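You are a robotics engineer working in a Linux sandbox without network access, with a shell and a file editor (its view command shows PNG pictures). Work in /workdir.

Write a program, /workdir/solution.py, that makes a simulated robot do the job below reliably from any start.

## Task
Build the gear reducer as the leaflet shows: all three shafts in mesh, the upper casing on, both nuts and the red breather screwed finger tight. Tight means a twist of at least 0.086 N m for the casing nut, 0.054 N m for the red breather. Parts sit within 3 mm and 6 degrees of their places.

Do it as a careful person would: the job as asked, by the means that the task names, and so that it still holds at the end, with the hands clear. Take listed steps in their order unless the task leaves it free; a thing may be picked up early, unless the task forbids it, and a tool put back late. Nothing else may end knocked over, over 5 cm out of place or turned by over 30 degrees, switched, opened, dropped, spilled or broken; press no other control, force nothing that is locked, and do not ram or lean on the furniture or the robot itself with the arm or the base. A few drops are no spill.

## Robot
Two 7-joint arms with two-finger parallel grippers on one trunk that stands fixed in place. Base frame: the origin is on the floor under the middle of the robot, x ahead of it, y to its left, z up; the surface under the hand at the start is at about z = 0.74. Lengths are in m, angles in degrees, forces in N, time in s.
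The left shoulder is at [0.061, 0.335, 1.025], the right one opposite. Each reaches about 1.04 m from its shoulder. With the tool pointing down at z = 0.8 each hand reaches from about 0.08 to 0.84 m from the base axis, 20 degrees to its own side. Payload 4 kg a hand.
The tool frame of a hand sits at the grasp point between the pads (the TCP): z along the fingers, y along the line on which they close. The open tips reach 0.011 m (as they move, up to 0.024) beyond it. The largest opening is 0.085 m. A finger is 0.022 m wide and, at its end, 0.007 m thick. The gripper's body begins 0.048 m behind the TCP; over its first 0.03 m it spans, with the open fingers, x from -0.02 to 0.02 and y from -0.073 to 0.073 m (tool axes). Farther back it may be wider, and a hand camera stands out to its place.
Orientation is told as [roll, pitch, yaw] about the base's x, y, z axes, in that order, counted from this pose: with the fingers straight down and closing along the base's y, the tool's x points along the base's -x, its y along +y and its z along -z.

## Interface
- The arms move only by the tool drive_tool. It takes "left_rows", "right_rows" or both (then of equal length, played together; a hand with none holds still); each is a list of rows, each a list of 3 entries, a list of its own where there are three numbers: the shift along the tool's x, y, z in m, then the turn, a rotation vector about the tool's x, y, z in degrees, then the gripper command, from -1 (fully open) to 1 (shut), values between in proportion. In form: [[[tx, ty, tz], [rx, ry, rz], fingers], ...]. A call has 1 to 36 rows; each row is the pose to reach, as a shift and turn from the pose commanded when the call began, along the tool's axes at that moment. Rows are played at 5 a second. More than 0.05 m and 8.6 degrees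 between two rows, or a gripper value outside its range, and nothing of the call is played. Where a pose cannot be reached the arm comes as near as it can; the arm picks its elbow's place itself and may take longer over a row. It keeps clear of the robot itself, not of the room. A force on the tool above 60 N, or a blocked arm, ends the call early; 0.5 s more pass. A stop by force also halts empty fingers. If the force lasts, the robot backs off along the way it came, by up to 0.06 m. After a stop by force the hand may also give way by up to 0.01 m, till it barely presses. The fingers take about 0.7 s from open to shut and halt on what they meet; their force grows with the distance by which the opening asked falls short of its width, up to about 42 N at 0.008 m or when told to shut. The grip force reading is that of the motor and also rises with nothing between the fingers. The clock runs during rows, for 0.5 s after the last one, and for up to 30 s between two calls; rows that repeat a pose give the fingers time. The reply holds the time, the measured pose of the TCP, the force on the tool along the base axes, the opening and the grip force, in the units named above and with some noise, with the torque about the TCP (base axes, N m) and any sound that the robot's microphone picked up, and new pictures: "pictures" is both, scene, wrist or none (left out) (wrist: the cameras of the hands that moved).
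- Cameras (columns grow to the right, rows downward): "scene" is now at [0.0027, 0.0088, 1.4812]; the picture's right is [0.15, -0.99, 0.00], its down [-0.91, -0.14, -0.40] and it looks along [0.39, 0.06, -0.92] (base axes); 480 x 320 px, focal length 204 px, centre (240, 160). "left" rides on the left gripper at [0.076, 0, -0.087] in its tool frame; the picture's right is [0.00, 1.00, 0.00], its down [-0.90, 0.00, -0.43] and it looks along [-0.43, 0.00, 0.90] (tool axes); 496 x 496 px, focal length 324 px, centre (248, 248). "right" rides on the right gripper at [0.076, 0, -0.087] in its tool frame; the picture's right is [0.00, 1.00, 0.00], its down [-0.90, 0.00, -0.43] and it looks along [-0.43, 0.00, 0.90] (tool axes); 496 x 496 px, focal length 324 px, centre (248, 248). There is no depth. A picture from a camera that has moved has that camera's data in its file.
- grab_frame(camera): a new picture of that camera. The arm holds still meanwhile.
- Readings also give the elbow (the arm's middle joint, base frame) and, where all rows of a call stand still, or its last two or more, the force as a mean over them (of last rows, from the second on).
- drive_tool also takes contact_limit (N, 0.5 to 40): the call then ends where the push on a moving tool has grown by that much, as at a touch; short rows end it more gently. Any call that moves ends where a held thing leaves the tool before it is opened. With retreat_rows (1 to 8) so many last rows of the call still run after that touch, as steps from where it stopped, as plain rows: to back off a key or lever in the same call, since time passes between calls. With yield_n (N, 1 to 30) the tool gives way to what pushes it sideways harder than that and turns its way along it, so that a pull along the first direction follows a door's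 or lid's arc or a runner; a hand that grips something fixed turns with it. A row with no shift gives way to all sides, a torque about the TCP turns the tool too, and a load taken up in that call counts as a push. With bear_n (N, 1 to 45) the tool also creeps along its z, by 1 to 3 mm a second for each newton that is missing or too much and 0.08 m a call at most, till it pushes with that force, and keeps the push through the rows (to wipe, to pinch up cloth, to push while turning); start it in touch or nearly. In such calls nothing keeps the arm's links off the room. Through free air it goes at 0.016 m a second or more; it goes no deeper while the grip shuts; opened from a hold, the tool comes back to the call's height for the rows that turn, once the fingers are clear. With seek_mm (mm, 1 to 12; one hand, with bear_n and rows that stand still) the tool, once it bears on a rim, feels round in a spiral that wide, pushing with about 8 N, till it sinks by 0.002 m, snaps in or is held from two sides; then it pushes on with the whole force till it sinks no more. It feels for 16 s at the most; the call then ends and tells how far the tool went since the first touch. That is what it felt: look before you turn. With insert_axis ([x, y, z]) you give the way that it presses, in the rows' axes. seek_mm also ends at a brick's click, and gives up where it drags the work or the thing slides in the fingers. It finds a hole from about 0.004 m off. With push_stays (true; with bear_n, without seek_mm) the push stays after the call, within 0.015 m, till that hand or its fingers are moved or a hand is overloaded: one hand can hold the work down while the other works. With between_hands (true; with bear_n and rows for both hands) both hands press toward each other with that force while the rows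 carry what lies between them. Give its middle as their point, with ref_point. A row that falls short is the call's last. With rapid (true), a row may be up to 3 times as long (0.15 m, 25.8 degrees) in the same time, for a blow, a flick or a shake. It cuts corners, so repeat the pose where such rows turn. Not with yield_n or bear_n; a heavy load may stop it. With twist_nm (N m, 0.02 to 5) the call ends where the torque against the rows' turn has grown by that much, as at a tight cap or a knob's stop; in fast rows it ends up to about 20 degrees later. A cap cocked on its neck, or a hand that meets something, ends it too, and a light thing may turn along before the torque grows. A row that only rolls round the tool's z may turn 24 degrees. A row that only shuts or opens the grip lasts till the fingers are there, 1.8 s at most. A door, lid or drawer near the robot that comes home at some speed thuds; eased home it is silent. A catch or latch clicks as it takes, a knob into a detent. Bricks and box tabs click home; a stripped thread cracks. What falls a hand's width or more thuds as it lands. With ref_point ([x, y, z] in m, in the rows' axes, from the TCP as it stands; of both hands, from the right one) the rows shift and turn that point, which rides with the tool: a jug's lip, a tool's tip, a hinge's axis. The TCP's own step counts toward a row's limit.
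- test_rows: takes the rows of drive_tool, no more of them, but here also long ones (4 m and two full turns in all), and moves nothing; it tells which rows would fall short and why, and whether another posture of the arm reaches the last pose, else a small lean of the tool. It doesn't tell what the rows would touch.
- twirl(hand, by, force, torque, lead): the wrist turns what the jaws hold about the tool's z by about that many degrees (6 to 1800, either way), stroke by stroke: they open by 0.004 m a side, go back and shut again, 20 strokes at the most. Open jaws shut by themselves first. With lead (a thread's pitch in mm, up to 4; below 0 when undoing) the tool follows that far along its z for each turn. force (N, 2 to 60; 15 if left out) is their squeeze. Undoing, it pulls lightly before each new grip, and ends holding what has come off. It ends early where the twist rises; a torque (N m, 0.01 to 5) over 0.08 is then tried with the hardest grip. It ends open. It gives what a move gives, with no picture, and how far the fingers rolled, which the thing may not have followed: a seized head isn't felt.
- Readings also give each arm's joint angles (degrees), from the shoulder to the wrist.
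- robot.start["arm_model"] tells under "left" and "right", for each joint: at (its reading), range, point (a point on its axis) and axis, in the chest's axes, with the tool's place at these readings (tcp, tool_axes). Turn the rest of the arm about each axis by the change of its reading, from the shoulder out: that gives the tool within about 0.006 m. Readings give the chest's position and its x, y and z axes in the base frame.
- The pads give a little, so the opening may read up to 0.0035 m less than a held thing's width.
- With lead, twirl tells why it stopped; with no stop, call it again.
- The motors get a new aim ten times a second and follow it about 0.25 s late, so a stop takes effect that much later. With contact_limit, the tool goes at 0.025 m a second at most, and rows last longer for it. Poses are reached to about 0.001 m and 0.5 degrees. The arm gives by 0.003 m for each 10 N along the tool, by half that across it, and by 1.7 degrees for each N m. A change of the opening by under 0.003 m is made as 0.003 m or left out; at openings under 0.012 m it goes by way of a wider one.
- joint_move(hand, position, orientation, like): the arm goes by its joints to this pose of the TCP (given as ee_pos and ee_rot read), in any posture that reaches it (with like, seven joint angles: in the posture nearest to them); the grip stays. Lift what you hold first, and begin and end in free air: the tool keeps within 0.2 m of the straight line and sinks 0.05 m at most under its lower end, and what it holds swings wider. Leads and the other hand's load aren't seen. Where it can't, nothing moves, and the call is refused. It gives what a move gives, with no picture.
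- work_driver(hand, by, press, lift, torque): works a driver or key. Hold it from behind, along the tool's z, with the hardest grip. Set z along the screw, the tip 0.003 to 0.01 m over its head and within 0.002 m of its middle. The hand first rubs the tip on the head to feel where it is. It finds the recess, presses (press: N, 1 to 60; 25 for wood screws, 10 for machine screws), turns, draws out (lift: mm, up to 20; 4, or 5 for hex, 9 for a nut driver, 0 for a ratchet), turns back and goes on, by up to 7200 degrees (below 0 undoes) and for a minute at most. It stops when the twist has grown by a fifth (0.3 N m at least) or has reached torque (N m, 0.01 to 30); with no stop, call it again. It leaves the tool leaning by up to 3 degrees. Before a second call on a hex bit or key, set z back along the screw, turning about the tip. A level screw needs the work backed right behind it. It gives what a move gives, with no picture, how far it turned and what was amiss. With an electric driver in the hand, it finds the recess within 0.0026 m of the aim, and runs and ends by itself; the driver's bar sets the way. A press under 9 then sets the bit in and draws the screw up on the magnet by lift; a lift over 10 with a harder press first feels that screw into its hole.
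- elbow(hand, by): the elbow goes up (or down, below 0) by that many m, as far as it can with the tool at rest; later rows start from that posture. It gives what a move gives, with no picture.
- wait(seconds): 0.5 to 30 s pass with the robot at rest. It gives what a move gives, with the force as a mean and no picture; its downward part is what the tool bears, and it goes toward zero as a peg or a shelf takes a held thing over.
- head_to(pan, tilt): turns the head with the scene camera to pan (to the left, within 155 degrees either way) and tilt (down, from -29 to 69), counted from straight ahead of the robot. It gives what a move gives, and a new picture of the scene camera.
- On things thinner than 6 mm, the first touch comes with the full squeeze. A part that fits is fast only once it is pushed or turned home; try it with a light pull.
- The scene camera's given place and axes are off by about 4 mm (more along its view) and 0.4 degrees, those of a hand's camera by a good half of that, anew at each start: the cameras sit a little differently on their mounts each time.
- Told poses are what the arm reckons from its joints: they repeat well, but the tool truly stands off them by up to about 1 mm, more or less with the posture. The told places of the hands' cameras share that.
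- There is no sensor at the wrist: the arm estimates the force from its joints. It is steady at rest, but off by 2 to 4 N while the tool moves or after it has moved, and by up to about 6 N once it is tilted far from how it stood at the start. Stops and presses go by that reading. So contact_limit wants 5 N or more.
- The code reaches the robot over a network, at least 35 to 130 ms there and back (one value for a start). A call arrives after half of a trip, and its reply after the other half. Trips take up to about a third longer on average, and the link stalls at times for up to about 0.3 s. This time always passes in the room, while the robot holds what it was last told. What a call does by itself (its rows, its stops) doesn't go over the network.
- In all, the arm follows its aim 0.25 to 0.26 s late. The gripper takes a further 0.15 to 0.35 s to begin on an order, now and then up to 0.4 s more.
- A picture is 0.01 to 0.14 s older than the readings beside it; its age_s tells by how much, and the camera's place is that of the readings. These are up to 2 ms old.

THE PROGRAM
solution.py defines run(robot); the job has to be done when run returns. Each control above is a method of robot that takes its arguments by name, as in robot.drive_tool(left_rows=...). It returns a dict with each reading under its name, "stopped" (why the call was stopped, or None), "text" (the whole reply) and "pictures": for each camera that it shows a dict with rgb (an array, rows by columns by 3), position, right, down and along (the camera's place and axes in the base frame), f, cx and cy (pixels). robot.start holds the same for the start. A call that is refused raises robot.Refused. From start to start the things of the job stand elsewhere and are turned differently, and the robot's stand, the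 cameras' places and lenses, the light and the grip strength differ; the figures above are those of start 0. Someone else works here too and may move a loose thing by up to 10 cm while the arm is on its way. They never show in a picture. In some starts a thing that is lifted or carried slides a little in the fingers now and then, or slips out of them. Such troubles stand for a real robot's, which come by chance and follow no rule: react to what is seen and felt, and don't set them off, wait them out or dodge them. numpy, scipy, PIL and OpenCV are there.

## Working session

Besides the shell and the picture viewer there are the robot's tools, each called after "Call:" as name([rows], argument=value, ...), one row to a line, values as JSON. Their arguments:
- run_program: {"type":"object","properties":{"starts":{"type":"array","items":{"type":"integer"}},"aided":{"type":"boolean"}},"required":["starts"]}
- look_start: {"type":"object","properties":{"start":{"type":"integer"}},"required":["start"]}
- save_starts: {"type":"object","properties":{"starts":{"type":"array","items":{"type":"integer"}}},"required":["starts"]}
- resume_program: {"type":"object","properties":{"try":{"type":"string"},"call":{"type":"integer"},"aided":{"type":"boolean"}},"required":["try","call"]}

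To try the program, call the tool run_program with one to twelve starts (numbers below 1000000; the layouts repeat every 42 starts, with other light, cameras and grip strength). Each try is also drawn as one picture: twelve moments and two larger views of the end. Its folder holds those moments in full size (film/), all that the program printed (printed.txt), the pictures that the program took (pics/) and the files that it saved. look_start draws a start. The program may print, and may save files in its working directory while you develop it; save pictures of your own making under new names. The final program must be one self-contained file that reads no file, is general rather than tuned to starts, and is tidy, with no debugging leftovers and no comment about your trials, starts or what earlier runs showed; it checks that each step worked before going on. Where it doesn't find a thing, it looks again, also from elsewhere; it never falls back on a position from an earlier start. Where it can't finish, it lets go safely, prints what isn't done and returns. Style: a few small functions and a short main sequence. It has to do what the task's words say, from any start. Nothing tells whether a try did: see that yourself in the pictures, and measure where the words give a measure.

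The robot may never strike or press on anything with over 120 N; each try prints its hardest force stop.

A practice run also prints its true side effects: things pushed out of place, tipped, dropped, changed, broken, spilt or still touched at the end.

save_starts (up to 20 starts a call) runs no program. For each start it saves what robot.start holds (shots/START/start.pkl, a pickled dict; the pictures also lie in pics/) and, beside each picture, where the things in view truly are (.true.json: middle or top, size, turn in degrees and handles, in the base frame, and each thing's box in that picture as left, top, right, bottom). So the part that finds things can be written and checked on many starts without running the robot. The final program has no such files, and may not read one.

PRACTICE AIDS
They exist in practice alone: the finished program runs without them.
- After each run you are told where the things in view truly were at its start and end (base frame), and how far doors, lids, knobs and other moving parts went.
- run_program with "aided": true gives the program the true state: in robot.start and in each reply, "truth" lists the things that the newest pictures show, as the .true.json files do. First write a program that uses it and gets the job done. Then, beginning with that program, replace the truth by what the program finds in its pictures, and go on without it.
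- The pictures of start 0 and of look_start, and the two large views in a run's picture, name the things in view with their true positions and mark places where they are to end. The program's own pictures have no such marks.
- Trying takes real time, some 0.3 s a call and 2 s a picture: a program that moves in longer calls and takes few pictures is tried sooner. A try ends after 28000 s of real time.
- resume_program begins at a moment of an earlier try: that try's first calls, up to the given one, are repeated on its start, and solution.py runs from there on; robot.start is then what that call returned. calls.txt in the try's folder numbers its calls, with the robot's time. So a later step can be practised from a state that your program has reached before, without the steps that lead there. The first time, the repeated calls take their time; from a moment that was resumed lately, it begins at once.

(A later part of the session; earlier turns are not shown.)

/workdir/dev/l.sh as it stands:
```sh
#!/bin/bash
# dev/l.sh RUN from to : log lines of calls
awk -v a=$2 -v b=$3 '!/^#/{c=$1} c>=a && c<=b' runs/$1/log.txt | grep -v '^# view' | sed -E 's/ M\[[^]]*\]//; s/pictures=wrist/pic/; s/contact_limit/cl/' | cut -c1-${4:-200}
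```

View /workdir/runs/017_start19/film.png

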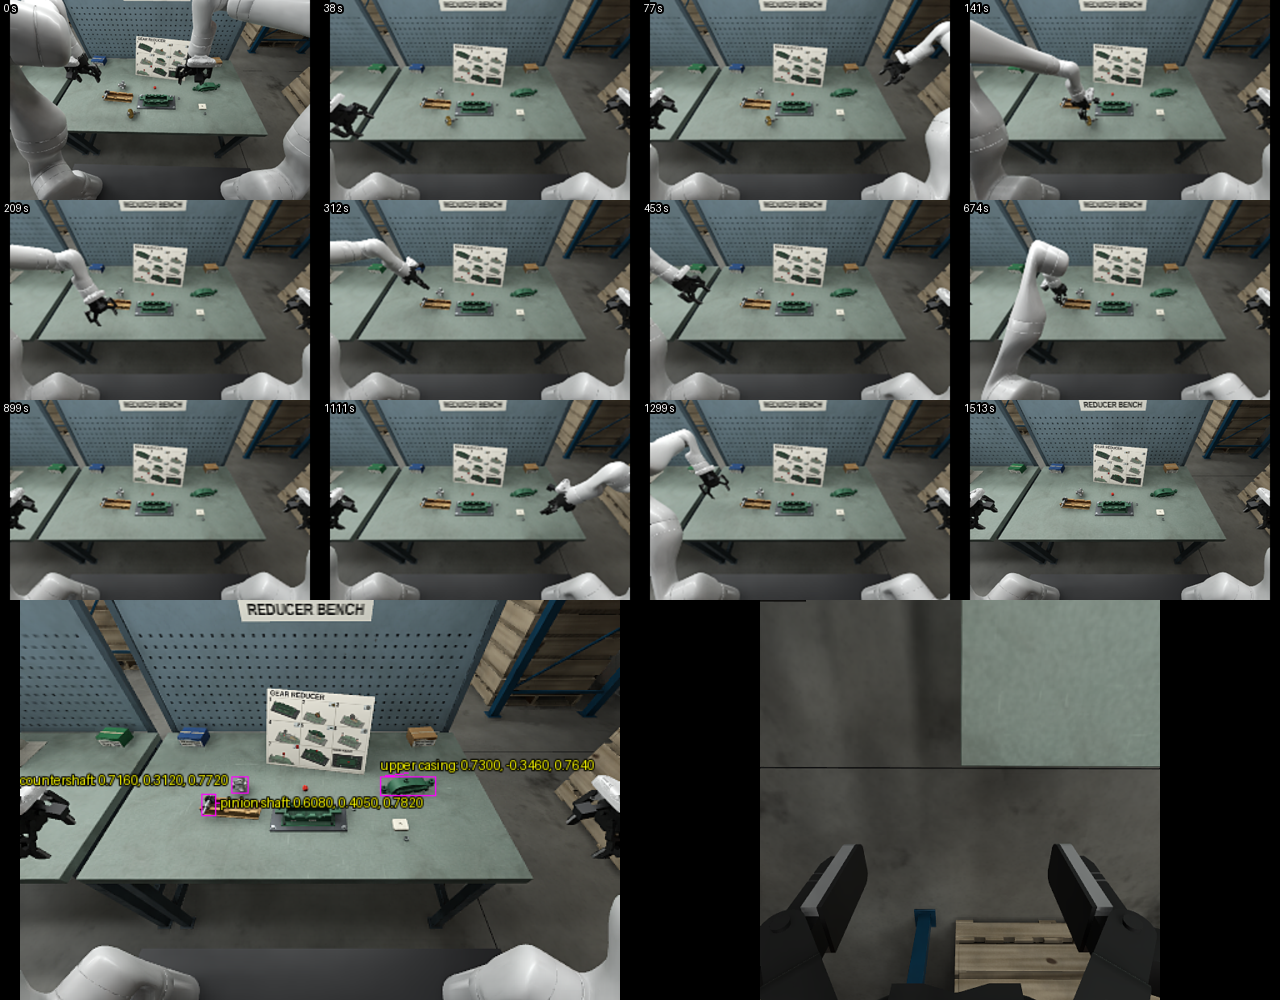

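```bash
cd /workdir && dev/l.sh 017_start19 70 83 330; tail -3 runs/017_start3/log.txt | cut -c1-150;  cat runs/017_start3/printed.txt; tail -1 runs/017_start5/log.txt | cut -c1-150; dmesg 2>/dev/null | tail -3
```

```text
70 141.6 l D 1 pic p[466.2 197.2 863.3] r[-0.1 5.2 89.9] F[0.9 -0.6 -0.2] w85.1 g0.1 q[2.0 30.0 -18.0 107.0 6.0 43.0 69.0]   
# settle output shaft v[31, 32] [466.1, 199.6, 767.9] z[-0.471, 0.784, 0.404] x[-0.092, 0.412, -0.906] moved [-0.1, 0.1, -1.0] s[0.5, 0.53]
# plan output shaft left grip [471.4, 190.8, 791.6] z[-0.208, 0.347, -0.915] x[0.857, 0.515, 0.0] to [580.1, 5.2, 819.4] z[0.0, 0.0, -1.0] x[-0.001, 1.0, -0.0]
71 148.1 l D 22 p[480.8 175.1 833.1] r[-24.0 0.0 -149.1] F[1.2 -0.8 -0.1] w85.1 g0.0 q[42.0 48.0 25.0 83.0 -5.0 72.0 -50.0]   
72 149.1 l D 1 pic p[480.7 175.1 833.1] r[-23.9 0.0 -149.1] F[1.1 -0.7 -0.1] w85.1 g0.0 q[42.0 48.0 25.0 83.0 -5.0 72.0 -50.0]   
# reach_for OUTPUT v[33] [465.7, 198.9, 768.6] z[-0.464, 0.781, 0.419] x[-0.097, 0.425, -0.9] moved [-0.4, -0.7, 0.2] [0.8, 0.4, -0.3] s[0.66]
73 151.0 l D 3 p[480.8 175.1 833.1] r[-24.0 0.0 -149.1] F[1.1 -0.7 -0.1] w67.1 g0.0 q[42.0 48.0 25.0 83.0 -5.0 72.0 -50.0]   
74 152.1 l D 2 p[475.3 182.7 809.9] r[-24.6 -0.2 -149.1] F[0.5 -0.2 0.1] w67.1 g0.1 q[42.0 50.0 25.0 85.0 -5.0 68.0 -50.0]   
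75 154.3 l D 7 cl=10 p[471.6 189.9 791.4] r[-24.6 -0.2 -149.1] F[0.5 -0.8 1.2] w67.1 g0.0 q[42.0 51.0 25.0 87.0 -5.0 65.0 -50.0]   
76 156.5 l D 3 p[471.4 190.1 791.7] r[-24.6 0.0 -149.2] F[0.9 0.1 1.4] w56.1 g38.5 q[42.0 51.0 25.0 87.0 -5.0 65.0 -50.0]   
77 158.1 l D 4 p[471.1 190.1 805.8] r[-24.5 0.0 -149.2] F[1.5 -0.8 -4.3] w56.1 g38.9 q[42.0 50.0 25.0 87.0 -5.0 67.0 -50.0]   
78 159.1 l D 1 pic p[471.0 190.0 805.7] r[-24.5 0.0 -149.2] F[1.5 -0.8 -4.5] w56.1 g38.6 q[42.0 50.0 25.0 87.0 -5.0 67.0 -50.0]   
# check_load OUTPUT v[34] [465.4, 199.1, 782.8] z[-0.47, 0.777, 0.419] x[-0.1, 0.425, -0.9] moved [0.0, 0.3, 0.3] [0.1, 0.1, 0.4] s[0.58]
79 174.8 l D 23 p[459.6 84.9 810.2] r[-9.5 6.0 -115.6] F[-5.4 0.2 3.1] w14.7 g38.9 q[52.0 47.0 30.0 89.0 -19.0 60.0 -82.0] STOP stopped in row 8 (left hand): the held thing left the tool; the commanded pose is now the measured one  
# carry FAILED the left arm: stopped in row 8 (left hand): the held thing left the tool
# MISHAP the left arm: stopped in row 8 (left hand): the held thing left the tool
# ENDED 2 call 79 cpu 6
# STEP 3 output shaft
80 176.0 l wait seconds=0.5 p[459.6 85.0 810.3] r[-9.6 6.0 -115.5] F[-5.2 0.3 3.2] w14.7 g38.9 q[52.0 47.0 30.0 89.0 -19.0 60.0 -82.0]   
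81 181.8 l D 24 p[355.7 621.3 976.8] r[-0.5 0.1 89.9] F[0.3 0.5 -5.0] w14.1 g38.5 q[-64.0 20.0 -26.0 97.0 9.0 64.0 126.0]   
82 183.0 l D 2 p[350.3 619.7 980.3] r[0.0 0.0 89.9] F[1.3 1.1 -4.7] w14.1 g39.1 q[-64.0 20.0 -26.0 98.0 9.0 65.0 126.0]   
83 184.2 r wait seconds=0.5 p[349.8 -619.6 980.4] r[0.0 0.1 -90.1] F[0.3 -1.5 -0.3] w85.1 g0.0 q[-33.0 18.0 16.0 99.0 -6.0 65.0 141.0]   
# find output shaft [582.2, 124.2, 769.1] z[-0.897, -0.16, 0.412] x[-0.379, -0.201, -0.903] [7.6s]
# find pinion shaft [421.9, 301.6, 781.6] z[0.988, 0.153, 0.013] x[0.015, -0.01, -1.0] [4.7s]
# find countershaft [291.1, 148.1, 772.0] z[-0.974, 0.228, 0.008] x[-0.04, -0.135, -0.99] [8.4s]
# find countershaft [390.3, -35.5, 772.3] z[0.258, -0.966, -0.007] x[0.162, 0.05, -0.986] [8.6s]
```

```bash
cd /workdir && dev/l.sh 017_start8 180 196 220 | grep -i 'twirl\|#';  dev/l.sh 017_start8 290 305 200; dev/l.sh 017_start8 340 350 | grep '#'; dev/l.sh 017_start8 375 382; dev/l.sh 017_start8 418 436
```

```text
# touch -0.9519506722083237
# turned -1.7519506722083467
# pull 6.000000000000005
184 562.5 l twirl hand=left by=720 lead=1.5 torque=0.22 force=20 p[529.4 -108.1 850.3] r[-0.1 -0.4 54.5] F[0.9 0.5 -1.7] w26.0 g0.0 q[37.0 56.0 -17.0 54.0 15.0 71.0 74.0]  720.0 
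186 608.1 l twirl hand=left by=720 lead=1.5 torque=0.22 force=20 p[529.0 -108.4 852.6] r[-0.3 0.0 105.9] F[1.8 -0.4 0.5] w0.0 g34.7 q[40.0 55.0 -8.0 54.0 8.0 71.0 27.0] STOP the grip shut on nothing 360.0 
188 611.5 l twirl hand=left by=720 lead=1.5 torque=0.22 force=20 p[529.0 -108.4 852.6] r[-0.3 0.0 105.9] F[1.8 -0.3 0.7] w0.0 g34.5 q[40.0 55.0 -8.0 54.0 8.0 71.0 27.0] STOP the jaws are shut and hold nothing 0.0 
190 615.0 l twirl hand=left by=720 lead=1.5 torque=0.22 force=20 p[530.5 -108.2 852.4] r[0.2 -0.2 105.9] F[2.2 -0.3 -0.8] w0.0 g34.3 q[40.0 56.0 -9.0 53.0 7.0 72.0 27.0] STOP the jaws are shut and hold nothing 0.0 
192 618.4 l twirl hand=left by=720 lead=1.5 torque=0.22 force=20 p[529.7 -107.9 852.4] r[0.2 -0.2 105.9] F[1.7 0.8 -0.4] w0.0 g34.5 q[40.0 56.0 -9.0 53.0 7.0 72.0 27.0] STOP the jaws are shut and hold nothing 0.0 
194 621.9 l twirl hand=left by=720 lead=1.5 torque=0.22 force=20 p[529.4 -109.0 852.4] r[-0.2 0.4 105.9] F[1.5 0.8 -0.7] w0.0 g34.8 q[40.0 55.0 -9.0 54.0 7.0 70.0 27.0] STOP the jaws are shut and hold nothing 0.0 
# MISHAP the casing nut does not get tight
# ENDED 6 call 195 cpu 8
# STEP 7 casing nut
290 1083.1 r D 18 p[738.5 -204.9 837.9] r[1.4 27.1 -178.9] F[-1.0 -1.4 -2.6] w85.3 g0.1 q[19.0 47.0 10.0 82.0 -1.0 25.0 -12.0]   
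291 1084.1 r D 1 pic p[738.5 -204.9 838.1] r[1.4 27.1 -178.9] F[-1.0 -1.3 -2.6] w85.3 g0.1 q[19.0 47.0 10.0 82.0 -1.0 25.0 -12.0]   
292 1088.4 r D 17 p[758.6 -207.9 842.9] r[7.9 6.2 -89.2] F[-0.6 -0.7 -1.9] w85.3 g0.2 q[0.0 61.0 -22.0 47.0 15.0 65.0 75.0]   
293 1089.3 r D 1 pic p[758.7 -207.9 843.3] r[7.9 6.2 -89.2] F[-0.8 -0.6 -1.8] w85.3 g0.0 q[0.0 61.0 -22.0 47.0 15.0 65.0 75.0]   
# settle red breather v[94, 95] [771.5, -207.6, 749.5] z[0.754, 0.657, 0.027] x[-0.657, 0.753, 0.023] moved [-0.6, -0.1, 0.0] s[0.6, 0.54]
# plan red breather none
# plan red breather right grip [774.7, -204.8, 772.8] z[0.195, 0.17, -0.966] x[-0.728, -0.635, -0.259] to [480.0, -456.8, 774.3] z[0.0, 0.3, -0.954] x[-0.0, -0.954, -0.3]
294 1102.5 r D 21 p[763.5 -210.8 825.7] r[-13.1 -3.2 117.8] F[-0.6 -1.8 -1.8] w85.3 g0.0 q[9.0 59.0 8.0 53.0 -17.0 58.0 -61.0]   
295 1105.7 r D 12 p[765.9 -212.4 816.7] r[0.0 -15.0 40.9] F[-1.1 -0.5 -2.1] w85.3 g0.0 q[14.0 60.0 22.0 55.0 -33.0 58.0 -128.0]   
296 1106.6 r D 1 pic p[765.9 -212.4 816.7] r[0.0 -15.0 40.9] F[-1.0 -0.4 -2.2] w85.3 g0.0 q[14.0 60.0 22.0 55.0 -33.0 58.0 -128.0]   
# reach_for BREATHER v[96] [772.8, -207.2, 749.5] z[0.747, 0.664, 0.033] x[-0.665, 0.746, 0.023] moved [1.3, 0.4, -0.1] [0.2, -0.3, 0.6] s[0.6]
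297 1109.0 r D 3 p[765.9 -212.4 816.7] r[0.0 -15.0 40.9] F[-1.0 -0.5 -2.3] w30.7 g0.1 q[14.0 60.0 22.0 55.0 -33.0 58.0 -128.0]   
298 1110.2 r D 2 p[772.3 -208.4 791.5] r[-0.1 -15.1 41.5] F[-1.1 -1.5 -3.0] w30.7 g0.1 q[14.0 63.0 22.0 54.0 -34.0 57.0 -128.0]   
299 1112.3 r D 7 cl=10 p[775.5 -204.0 771.9] r[-0.1 -15.1 41.5] F[-1.2 -0.6 -2.1] w30.7 g0.1 q[14.0 64.0 21.0 53.0 -34.0 55.0 -128.0]   
300 1114.3 r D 3 p[775.6 -204.2 772.4] r[-0.1 -15.1 41.5] F[-1.2 -0.8 -2.1] w22.0 g42.1 q[14.0 64.0 21.0 53.0 -34.0 55.0 -128.0]   
301 1115.6 r D 3 p[775.8 -204.4 786.7] r[-0.1 -15.1 41.5] F[-1.4 -0.1 -1.0] w22.0 g42.8 q[14.0 63.0 22.0 53.0 -34.0 57.0 -128.0]   
302 1116.5 r D 1 pic p[775.9 -204.3 786.6] r[-0.1 -15.1 41.5] F[-1.6 0.0 -1.1] w22.0 g42.4 q[14.0 63.0 22.0 53.0 -34.0 57.0 -128.0]   
# check_load BREATHER v[97] [773.4, -206.7, 763.8] z[0.756, 0.653, 0.027] x[-0.654, 0.756, 0.023] moved [0.3, 0.6, 0.1] [-0.2, 0.3, -0.8] s[0.54]
303 1122.3 r D 23 p[520.9 -424.0 785.0] r[-0.1 -16.7 84.0] F[0.1 -0.7 -1.8] w0.0 g34.5 q[-20.0 44.0 4.0 98.0 -26.0 46.0 -54.0] STOP stopped in row 19 (right hand): the held thing left the tool; the co
# carry FAILED the right arm: stopped in row 19 (right hand): the held thing left the tool
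# relay FAILED the right arm: stopped in row 19 (right hand): the held thing left the tool
# MISHAP the right arm: stopped in row 19 (right hand): the held thing left the tool
# ENDED 9 call 303 cpu 8
# STEP 10 red breather
304 1123.5 r wait seconds=0.5 p[521.1 -423.9 785.0] r[0.0 -16.7 83.9] F[0.3 -0.4 -1.8] w0.0 g34.6 q[-20.0 44.0 4.0 98.0 -26.0 46.0 -54.0]   
305 1129.1 r D 24 p[375.8 -589.6 958.5] r[-0.6 2.4 -118.5] F[-2.3 -1.4 -1.7] w0.0 g34.1 q[-61.0 22.0 -27.0 99.0 8.0 62.0 93.0]   
# find shaft rest [581.4, 312.3, 740.6] z[0.0, -0.0, 1.0] x[-0.083, -0.997, -0.0] [1.3s]
# find plug block [494.2, -330.0, 752.3] z[-0.0, -0.0, 1.0] x[0.001, -1.0, -0.0] [1.9s]
# find red breather [551.8, -391.4, 749.4] z[-0.361, 0.932, 0.044] x[0.496, 0.231, -0.837] [10.0s]
# settle plug block v[116, 117] [494.4, -330.4, 751.5] z[-0.0, 0.0, 1.0] x[-0.0, -1.0, 0.0] moved [0.2, -0.4, 0.0] s[0.83, 0.83]
375 1283.4 r D 7 cl=10 p[495.2 -329.9 777.2] r[0.0 -0.2 20.8] F[-1.0 -0.5 -2.0] w30.7 g0.0 q[8.0 39.0 12.0 109.0 -15.0 33.0 -146.0]   
376 1285.1 r D 3 p[495.4 -329.8 777.5] r[0.0 -0.2 20.8] F[-1.0 -0.6 -1.4] w19.5 g43.2 q[8.0 39.0 12.0 109.0 -15.0 33.0 -146.0]   
377 1286.5 r D 3 p[495.7 -329.4 791.1] r[0.0 -0.2 20.8] F[-0.8 0.8 -1.4] w19.5 g43.0 q[9.0 38.0 13.0 108.0 -14.0 35.0 -146.0]   
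378 1287.4 r D 1 pic p[495.5 -329.5 790.8] r[0.0 -0.2 20.8] F[-0.6 0.7 -1.5] w19.5 g42.3 q[9.0 38.0 13.0 108.0 -14.0 35.0 -146.0]   
# check_load BREATHER v[125] [496.3, -329.2, 764.5] z[-0.016, -0.005, 1.0] x[-0.781, 0.625, -0.009] moved [0.6, 0.1, 0.1] [0.2, -0.7, 0.5] s[0.49]
379 1300.5 r D 21 p[446.7 -154.3 797.5] r[0.0 0.1 178.4] F[-0.9 -1.2 -2.8] w19.5 g43.0 q[5.0 40.0 -29.0 109.0 30.0 39.0 -53.0]   
380 1305.4 r D 28 p[455.2 -23.6 867.2] r[0.1 0.2 -63.3] F[-0.9 -1.7 -1.4] w0.0 g34.2 q[5.0 52.0 -61.0 89.0 48.0 68.0 41.0] STOP stopped in row 22 (right hand): the held thing left the tool; the comman
# carry FAILED the right arm: stopped in row 22 (right hand): the held thing left the tool
# MISHAP the right arm: stopped in row 22 (right hand): the held thing left the tool
# ENDED 10 call 380 cpu 23
# STEP 11 red breather
381 1306.6 r wait seconds=0.5 p[455.0 -23.3 867.6] r[0.0 0.1 -63.3] F[-0.2 -1.7 -1.7] w0.0 g34.6 q[5.0 52.0 -61.0 89.0 48.0 68.0 41.0]   
382 1311.7 r D 21 p[350.4 -620.9 978.2] r[0.1 -0.1 -90.1] F[-1.2 -0.7 -1.1] w0.0 g34.5 q[-92.0 42.0 -81.0 97.0 42.0 79.0 94.0]   
418 1386.6 r D 9 p[499.5 -529.4 968.9] r[0.1 25.0 -90.1] F[-1.2 -0.6 -1.0] w85.3 g0.1 q[-38.0 37.0 -2.0 73.0 -19.0 85.0 130.0]   
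419 1387.6 r D 1 pic p[499.4 -529.5 969.1] r[0.2 25.0 -90.1] F[-1.0 -0.5 -1.0] w85.3 g0.0 q[-38.0 37.0 -2.0 73.0 -19.0 85.0 130.0]   
420 1390.0 r D 8 p[648.9 -521.8 967.8] r[8.2 22.8 -86.6] F[-0.9 -1.9 -2.1] w85.3 g0.1 q[-31.0 50.0 -3.0 48.0 -22.0 87.0 123.0]   
421 1391.0 r D 1 pic p[648.8 -521.8 967.8] r[8.2 22.8 -86.6] F[-0.8 -1.7 -2.0] w85.3 g0.2 q[-31.0 50.0 -3.0 48.0 -22.0 87.0 123.0]   
# find shaft rest [581.2, 312.3, 739.4] z[-0.001, -0.0, 1.0] x[0.082, 0.997, 0.0] [1.5s]
# find plug block [494.5, -330.1, 752.6] z[0.0, 0.0, 1.0] x[0.002, -1.0, 0.0] [1.9s]
# find red breather [442.0, 5.3, 748.8] z[-0.992, 0.071, 0.108] x[-0.13, -0.493, -0.86] [10.6s]
422 1406.2 r D 11 p[494.0 -375.5 835.4] r[-0.2 35.1 -90.2] F[-0.9 -1.4 -1.2] w85.3 g0.0 q[-33.0 44.0 -9.0 97.0 -29.0 60.0 135.0]   
423 1407.1 r D 1 pic p[494.1 -375.5 835.6] r[-0.1 35.0 -90.2] F[-0.8 -1.4 -1.2] w85.3 g0.0 q[-33.0 44.0 -9.0 97.0 -29.0 60.0 135.0]   
424 1409.3 r D 7 p[494.6 -328.1 846.7] r[-0.1 4.9 -90.2] F[-2.2 -2.9 -0.5] w85.3 g0.0 q[-0.0 31.0 5.0 105.0 -11.0 44.0 102.0]   
425 1410.3 r D 1 pic p[494.5 -328.2 846.6] r[-0.2 4.9 -90.2] F[-2.4 -2.8 -0.5] w85.3 g0.2 q[-0.0 32.0 5.0 105.0 -11.0 44.0 102.0]   
# settle plug block v[144, 145] [494.5, -330.4, 751.5] z[0.0, 0.0, 1.0] x[-0.002, -1.0, 0.0] moved [-0.0, -0.3, 0.0] s[0.83, 0.85]
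426 1414.1 r D 14 p[350.2 -620.5 979.6] r[-0.1 0.0 -90.0] F[0.4 0.7 -3.5] w85.3 g0.0 q[-35.0 18.0 14.0 98.0 -4.0 64.0 140.0]   
427 1419.3 l D 22 p[426.4 14.0 840.4] r[2.9 -4.7 -44.0] F[1.5 0.8 -1.2] w84.8 g0.0 q[24.0 38.0 -28.0 100.0 30.0 44.0 156.0]   
428 1420.2 l D 1 pic p[426.5 14.2 840.7] r[2.9 -4.8 -43.9] F[1.6 0.8 -1.0] w84.8 g0.1 q[24.0 38.0 -28.0 100.0 30.0 44.0 156.0]   
429 1425.8 l D 22 p[432.7 12.5 842.0] r[-5.5 10.9 112.1] F[1.2 0.6 0.7] w84.8 g0.0 q[48.0 32.0 12.0 108.0 -13.0 29.0 39.0]   
430 1427.6 l D 5 p[433.4 12.3 842.2] r[-0.8 12.8 134.9] F[1.1 1.1 0.2] w84.8 g0.1 q[52.0 32.0 17.0 109.0 -20.0 29.0 23.0]   
431 1428.5 l D 1 pic p[433.4 12.2 842.3] r[-0.8 12.8 134.9] F[1.1 1.2 0.3] w84.8 g0.1 q[52.0 32.0 17.0 109.0 -20.0 29.0 23.0]   
# settle red breather v[146, 147] [442.2, 5.5, 749.4] z[-0.994, 0.055, 0.098] x[-0.056, -0.998, -0.012] moved [0.2, 0.2, 0.0] s[0.61, 0.56]
# plan red breather right grip [417.2, 6.8, 769.4] z[0.601, -0.033, -0.799] x[-0.797, 0.044, -0.602] to [494.3, -313.0, 778.4] z[0.007, -0.736, -0.677] x[0.006, -0.677, 0.736]
432 1434.1 l D 22 p[350.0 620.4 979.4] r[0.2 0.1 90.0] F[1.8 0.5 -0.2] w84.8 g0.0 q[-26.0 18.0 26.0 99.0 -9.0 65.0 144.0]   
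433 1439.6 r D 23 p[414.3 -267.5 909.0] r[-18.4 9.8 114.3] F[-1.7 0.1 -1.3] w85.3 g0.1 q[53.0 8.0 42.0 134.0 -2.0 19.0 -74.0]   
434 1443.4 r D 20 p[385.2 -66.0 865.7] r[-18.3 -27.6 32.9] F[-0.9 -1.0 -0.9] w85.3 g0.0 q[104.0 37.0 63.0 131.0 -33.0 12.0 -173.0]   right hand out of reach approached as far as the arm can: row 13 (r
# MISHAP the right arm: it fell short
# ENDED 11 call 434 cpu 17
# STEP 12 red breather
435 1444.7 r wait seconds=0.5 p[385.2 -66.3 865.8] r[-18.3 -27.6 33.0] F[-0.9 -1.0 -0.9] w85.3 g0.0 q[104.0 37.0 63.0 131.0 -33.0 12.0 -173.0]   
436 1450.3 r D 24 p[402.4 -434.7 940.4] r[2.2 11.2 -172.5] F[-1.6 -0.6 -2.1] w85.3 g0.1 q[-10.0 7.0 11.0 122.0 -7.0 40.0 33.0]   
```

```bash
cd /workdir && ls . src dev && wc -l src/*.py && cat src/a_geom.py src/b_shape.py src/c_parts.py
```

```text
.:
dev
pics
runs
shots
solution.py
src
start0

dev:
aided.py
ba.py
base.py
build.py
c1.py
cal0.npy
cals.pkl
cl.py
col.py
core.py
d1.py
d2.py
d3.py
det.py
ed.py
f1.py
f2.py
f3.py
f4.py
gt.pkl
gt.py
gt.txt
hooks.py
l.sh
lib.py
m.png
m1.png
m2.png
main1.py
main2.py
models.py
mont.py
mount0.pkl
mount1.pkl
mount10.pkl
mount11.pkl
mount12.pkl
mount13.pkl
mount14.pkl
mount15.pkl
mount16.pkl
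mount18.pkl
mount19.pkl
mount2.pkl
mount20.pkl
mount21.pkl
mount22.pkl
mount23.pkl
mount24.pkl
mount25.pkl
mount26.pkl
mount27.pkl
mount29.pkl
mount3.pkl
mount4.pkl
mount5.pkl
mount6.pkl
mount7.pkl
mount8.pkl
mount9.pkl
o1.py
o1.txt
o2.py
o2.txt
o3.py
o4.py
p1.py
pk.py
q1.py
r1.py
reg.py
reg.txt
s.py
sheet.py
sheet0.png
sheet10.png
sheet20.png
src_old
t1.py
t2.py
t3.py
t4.py
t_ik.py
tab.py
tri.py
vm.py
w1.py

src:
a_geom.py
b_shape.py
c_parts.py
d_sight.py
e_find.py
f_arm.py
g_plan.py
h_steps.py
   93 src/a_geom.py
   85 src/b_shape.py
  102 src/c_parts.py
  155 src/d_sight.py
  157 src/e_find.py
  137 src/f_arm.py
  177 src/g_plan.py
  461 src/h_steps.py
 1367 total
"""Builds the gear reducer: three shafts, the upper casing, two nuts and the breather."""
import functools
import itertools
from dataclasses import dataclass

import cv2
import numpy as np
from scipy.linalg import block_diag
from scipy.ndimage import binary_fill_holes, maximum_filter1d
from scipy.spatial import ConvexHull
from scipy.spatial.transform import Rotation

MM = 0.001
DEG = np.pi / 180
BENCH = 0.74
X, Y, Z = np.eye(3)
DOWN = np.diag([-1.0, 1.0, -1.0])
norm = np.linalg.norm


# ---------------------------------------------------------------- poses

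def unit(v):
    return np.asarray(v, float) / max(norm(v), 1e-12)


def rot(vector):
    return Rotation.from_rotvec(vector).as_matrix()


def rotvec(matrix):
    return Rotation.from_matrix(np.array(matrix)).as_rotvec()


def wrap(angle, period=2 * np.pi):
    return (angle + period / 2) % period - period / 2


def pose(p=(0, 0, 0), R=np.eye(3)):
    T = np.eye(4)
    T[:3, :3], T[:3, 3] = R, p
    return T


def inv(T):
    return pose(-T[:3, :3].T @ T[:3, 3], T[:3, :3].T)


def place(T, points):
    return np.asarray(points, float) @ T[:3, :3].T + T[:3, 3]


def shifted(T, by):
    return pose(T[:3, 3] + by, T[:3, :3])


def turned(T, by, about=None):
    """T turned by a rotation vector in the outer axes, about a point (its own origin if none)."""
    about = T[:3, 3] if about is None else about
    return pose(about + rot(by) @ (T[:3, 3] - about), rot(by) @ T[:3, :3])


def swing(a, b):
    """The least rotation vector that takes direction a to direction b."""
    cross = np.cross(a, b)
    return unit(cross) * np.arctan2(norm(cross), np.dot(a, b))


def frame(y, z):
    """Axes with this y, and z as near to the given one as it can be."""
    x = unit(np.cross(y, z))
    return np.column_stack([x, unit(y), np.cross(x, unit(y))])


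def nudged(T, step):
    return pose(T[:3, 3] + step[:3], rot(step[3:6]) @ T[:3, :3])


def difference(A, B):
    """The step, a shift and a rotation vector, that nudges B to A."""
    return np.r_[A[:3, 3] - B[:3, 3], rotvec(A[:3, :3] @ B[:3, :3].T)]


def levelled(T):
    """T with its z pointing straight up, or down if that is nearer."""
    return turned(T, swing(T[:3, 2], Z * np.sign(T[2, 2])))


def gap(A, B):
    """Distance and angle between two poses."""
    return norm(A[:3, 3] - B[:3, 3]), norm(rotvec(A[:3, :3].T @ B[:3, :3]))


# ---------------------------------------------------------------- shapes

def box(xs, ys, zs):
    return np.array(list(itertools.product(xs, ys, zs)), float)


def ring(radius, z, x=0.0, y=0.0, sides=32, phase=0.0):
    a = np.arange(sides) * 2 * np.pi / sides + phase
    return np.column_stack([x + radius * np.cos(a), y + radius * np.sin(a), np.full(sides, z)])


def drum(radius, zs, x=0.0, y=0.0, sides=32):
    return np.vstack([ring(radius, z, x, y, sides) for z in zs])


def slab(outline, ys):
    """An outline in x and z, drawn out along y."""
    return np.array([(x, y, z) for x, z in outline for y in ys], float)


class Shape:
    """A thing made of convex solids, each a colour and its corners in mm, and of rims drawn on it.

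    A rim is a ring of points on a face with the sign of that face's normal along z.
    """

    def __init__(self, solids, rims=(), step=1.5 * MM):
        self.colours = [colour for colour, _ in solids]
        self.corners = [np.asarray(points) * MM for _, points in solids]
        hulls = [ConvexHull(points) for points in self.corners]
        planes = [np.unique(hull.equations.round(7), axis=0) for hull in hulls]
        self.planes = np.vstack(planes)
        self.first = np.cumsum([0] + [len(p) for p in planes[:-1]])
        self.middles = np.array([points.mean(0) for points in self.corners])
        lines = [(*line, k) for k, hull in enumerate(hulls) for line in self._creases(hull)]
        lines += [(a * MM, b * MM, side * Z, side * Z, -1)
                  for points, side in rims for a, b in zip(points, np.roll(points, 1, 0))]
        rows = []
        for a, b, n1, n2, k in lines:
            count = max(1, round(norm(b - a) / step))
            rows += [(*(a + (b - a) * (i + 0.5) / count), *unit(b - a), *n1, *n2, k) for i in range(count)]
        rows = np.array(rows)
        inside = self.depths(rows[:, :3]) < 0.05 * MM
        inside[np.arange(len(rows)), rows[:, 12].astype(int)] = False
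        rows = rows[~inside.any(1) | (rows[:, 12] < 0)]
        self.points, self.tangents, self.n1, self.n2 = np.split(rows[:, :12], 4, axis=1)
        bend = np.sum(self.n1 * self.n2, 1)
        self.sharp = (bend < np.cos(25 * DEG)) | (rows[:, 12] < 0)
        self.radius, self.low, self.high = norm(self.points, axis=1).max(), self.points.min(0), self.points.max(0)

    @staticmethod
    def _creases(hull):
        for i, neighbours in enumerate(hull.neighbors):
            for k, j in enumerate(neighbours):
                n1, n2 = hull.equations[i, :3], hull.equations[j, :3]
                if j > i and n1 @ n2 < 0.99999:
                    yield *hull.points[np.delete(hull.simplices[i], k)], n1, n2

    def depths(self, points):
        """How far each point is outside each solid (below 0: inside)."""
        return np.maximum.reduceat(points @ self.planes[:, :3].T + self.planes[:, 3], self.first, axis=1)

    def near_line(self, eye, points):
        """Whether a line from the eye to any of the points passes through the sphere round this shape."""
        rays = points - eye
        t = np.clip(-rays @ eye / np.sum(rays ** 2, 1), 0, 1)
        return norm(eye + rays * t[:, None], axis=1).min() < self.radius

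    def hides(self, eye, points, grown):
        """Which points this shape, grown by that much, hides from the eye."""
        a = (self.planes[:, :3] @ eye + self.planes[:, 3] - grown).astype(np.float32)
        b = (points @ self.planes[:, :3].T + self.planes[:, 3] - grown).astype(np.float32)
        t = a / np.where(a == b, 1e-12, a - b)
        enter = np.where(a > 0, np.where(b > 0, 2, t), 0)
        leave = np.where((a <= 0) & (b > 0), t, 1)
        return (np.maximum.reduceat(enter, self.first, 1) < np.minimum.reduceat(leave, self.first, 1)).any(1)

    def edges(self, eye):
        """Indices of the edge points that show from the eye."""
        front1 = np.sum((eye - self.points) * self.n1, 1) > 0
        front2 = np.sum((eye - self.points) * self.n2, 1) > 0
        index = np.flatnonzero((front1 != front2) | (self.sharp & front1))
        return index[~self.hides(eye, self.points[index], -0.15 * MM)]



# ---------------------------------------------------------------- the parts (mm)

STUDS = (100, -100)
SEATS = (37, -8, -53)
SPLIT, STUD_TOP, BOSS, VENT_X, VENT_Z = 54, 31, 22, 14, 47.8
BOTH = (-1, 1)


def lower_casing():
    """Origin in the split plane, midway between the studs; x towards the output end."""
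    solids = [("steel", box((-134, 134), (-59.8, 59.8), (-53, -43.4))),
              ("green", box((-96, 91.3), (-44, 44), (-52.9, -38.4)))]
    solids += [("green", box(xs, (-19.2, 19.2), (-38.4, 0))) for xs in ((-82, -76.4), (73, 79))]
    seats = sorted(SEATS)
    walls = [-82, *[x + s * 13.5 for x in seats for s in BOTH], 79]
    lips = [-72, *[x + s * 8 for x in seats for s in BOTH], 56]
    for s in BOTH:
        solids += [("green", box((s * 114.9, -82 if s < 0 else 79), (-14.8, 14.8), (-10.6, 0))),
                   ("steel", drum(4.6, (0, STUD_TOP), s * STUDS[0])),
                   ("green", box((-82, 79), (s * 19.2, s * 28.3), (-38.4, -12)))]
        for i in range(0, 8, 2):
            a, b = walls[i:i + 2]
            outline = [(a, 0), (b, 0), (min(b + 9, 79), -12), (max(a - 9, -82), -12)]
            solids += [("green", slab(outline, (s * 19.2, s * 28.3))),
                       ("green", box(lips[i:i + 2], (s * 29.8, s * 32.3), (-7, 0.4)))]
    return Shape(solids, step=3 * MM)


def upper_casing():
    """Origin and axes as those of the lower casing, once it is on."""
    hood = [(x + r * np.cos(a), r * np.sin(a) + 1.1 * (0 < a < 3))
            for x, r in ((-55, 24.5), (-8.9, 38.75), (37.7, 38.75)) for a in np.linspace(0, np.pi, 17)]
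    sides = [(-71.4, 0), (-71.4, 13.4), (-66.4, 18.4), (50.2, 18.4), (55.2, 13.4), (55.2, 0)]
    solids = [slab(hood, (-23.75, 23.75)), slab(sides, (-33, 33)), drum(10.4, (30, VENT_Z), VENT_X),
              np.vstack([drum(13.9, (0, 7.5), x) for x in STUDS]), *[drum(11.8, (7.5, BOSS), x) for x in STUDS]]
    holes = [ring(5.7, BOSS, x) for x in STUDS] + [ring(5.7, VENT_Z, VENT_X)]
    return Shape([("green", s) for s in solids], [(hole, 1) for hole in holes], step=2 * MM)


def gear(colour, teeth, side, phase=0.0):
    zs, pitch = (2.1 * side, 15.9 * side), 1.25 * teeth
    flank = ((pitch - 3.6, 2.2 if teeth > 12 else 1.8), (pitch - 0.4, 1.9), (pitch + 2.25, 0.65))
    tooth = np.array([(x, s * y, z) for x, y in flank for s in BOTH for z in zs])
    turns = np.arange(teeth) * 2 * np.pi / teeth + phase
    return [(colour, drum(pitch - 3.15, zs, sides=24))] + [(colour, tooth @ rot(Z * a).T) for a in turns]


def shaft(gears, end=None):
    """Origin midway between the bearings, z along the axis, the long end towards -z."""
    solids = [drum(12.85, (s * 20.4, s * 27.7)) for s in BOTH] + [drum(7, (-20.4, 20.4), sides=24)]
    solids += [drum(4.8, (-27.7, -end), sides=24)] if end else []
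    seals = [(ring(r, s * 27.7), s) for s in BOTH for r in (7, 10.5)]
    return Shape([("steel", s) for s in solids] + gears, seals)


def breather():
    """Origin under the hexagon, z towards the cap."""
    return Shape([("red", drum(4.45, (-7, 0))), ("red", drum(10.9, (0, 8.8), sides=6)),
                  ("steel", drum(6, (8.8, 11.85))),
                  ("red", np.vstack([drum(9.85, (11.85, 16)), ring(6.65, 18.85)]))], step=MM)


def nut():
    """Origin in the middle; made of wedges round the bore."""
    angles = np.arange(25) * 15 * DEG
    rays = [[(r * np.cos(a), r * np.sin(a), z) for r in (5.6, 8.1 / np.cos(wrap(a - 30 * DEG, 60 * DEG)))
             for z in (-4.8, 4.8)] for a in angles]
    return Shape([("steel", a + b) for a, b in itertools.pairwise(rays)], step=MM)


def tip_reach(width):
    """How far the finger tips reach beyond the TCP at an opening, both in m."""
    return np.sqrt(0.0575 ** 2 - (width / 2 - 0.0055) ** 2) - 0.033


@functools.cache
def hand_shape(width, wrist=False):
    """The gripper at an opening in whole mm, with or without the wrist and its camera, in the tool's axes."""
    y, t = width / 2, tip_reach(width * MM) / MM
    solids = [box((-20, 20), (-38, 38), (-78, -48)), drum(44, (-150, -78), sides=12)]
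    if wrist:
        solids += [drum(48, (-350, -150), sides=12), box((40, 80), (-45, 45), (-160, -120)),
                   slab(((40, -120), (40, -100), (88, -80), (95, -120)), (-22, 22))]
    for s in BOTH:
        pad = [(k * x, z) for k in BOTH for x, z in ((11, t - 37.5), (11, t - 3), (8, t))]
        solids += [slab(pad, (s * y, s * (y + 7.5))),
                   box((-7.5, 7.5), (s * (y + 7.5), s * (y + 14)), (t - 40, t - 5))]
        for half, ends in ((19.5, ((y + 7.5, t - 44), (12.7, -77))), (13.5, ((y + 25, t - 51), (y + 7.5, t - 44))),
                           (13.5, ((y + 25, t - 51), (62, -85), (31, -85)))):
            solids += [np.vstack([drum(7, (-half, half), s * a, b, sides=8)[:, [2, 0, 1]] for a, b in ends])]
    return Shape([("black", s) for s in solids], step=4 * MM)


LOWER, UPPER, BREATHER, NUT = lower_casing(), upper_casing(), breather(), nut()
OUTPUT, PINION = shaft(gear("gold", 24, 1), 58), shaft(gear("steel", 12, 1), 55.8)
COUNTER = shaft(gear("steel", 24, 1) + gear("steel", 12, -1, -7.5 * DEG))
BLOCK = Shape([("white", box((-25, 25), (-22, 22), (-11.5, 0)))], [(ring(5.6, 0), 1)])
REST = Shape([("wood", box((-105, 105), (-34, 34), (0, 4)))]
             + [("wood", box((-105, 105), (s * 19.5, s * 28.5), (4, 36))) for s in BOTH], step=3 * MM)
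LEAFLET = Shape([("white", np.vstack([box((-210, 210), (-96.5, 96.5), (0,)), box((-210, 210), (0,), (265,))]))],
                step=6 * MM)
```

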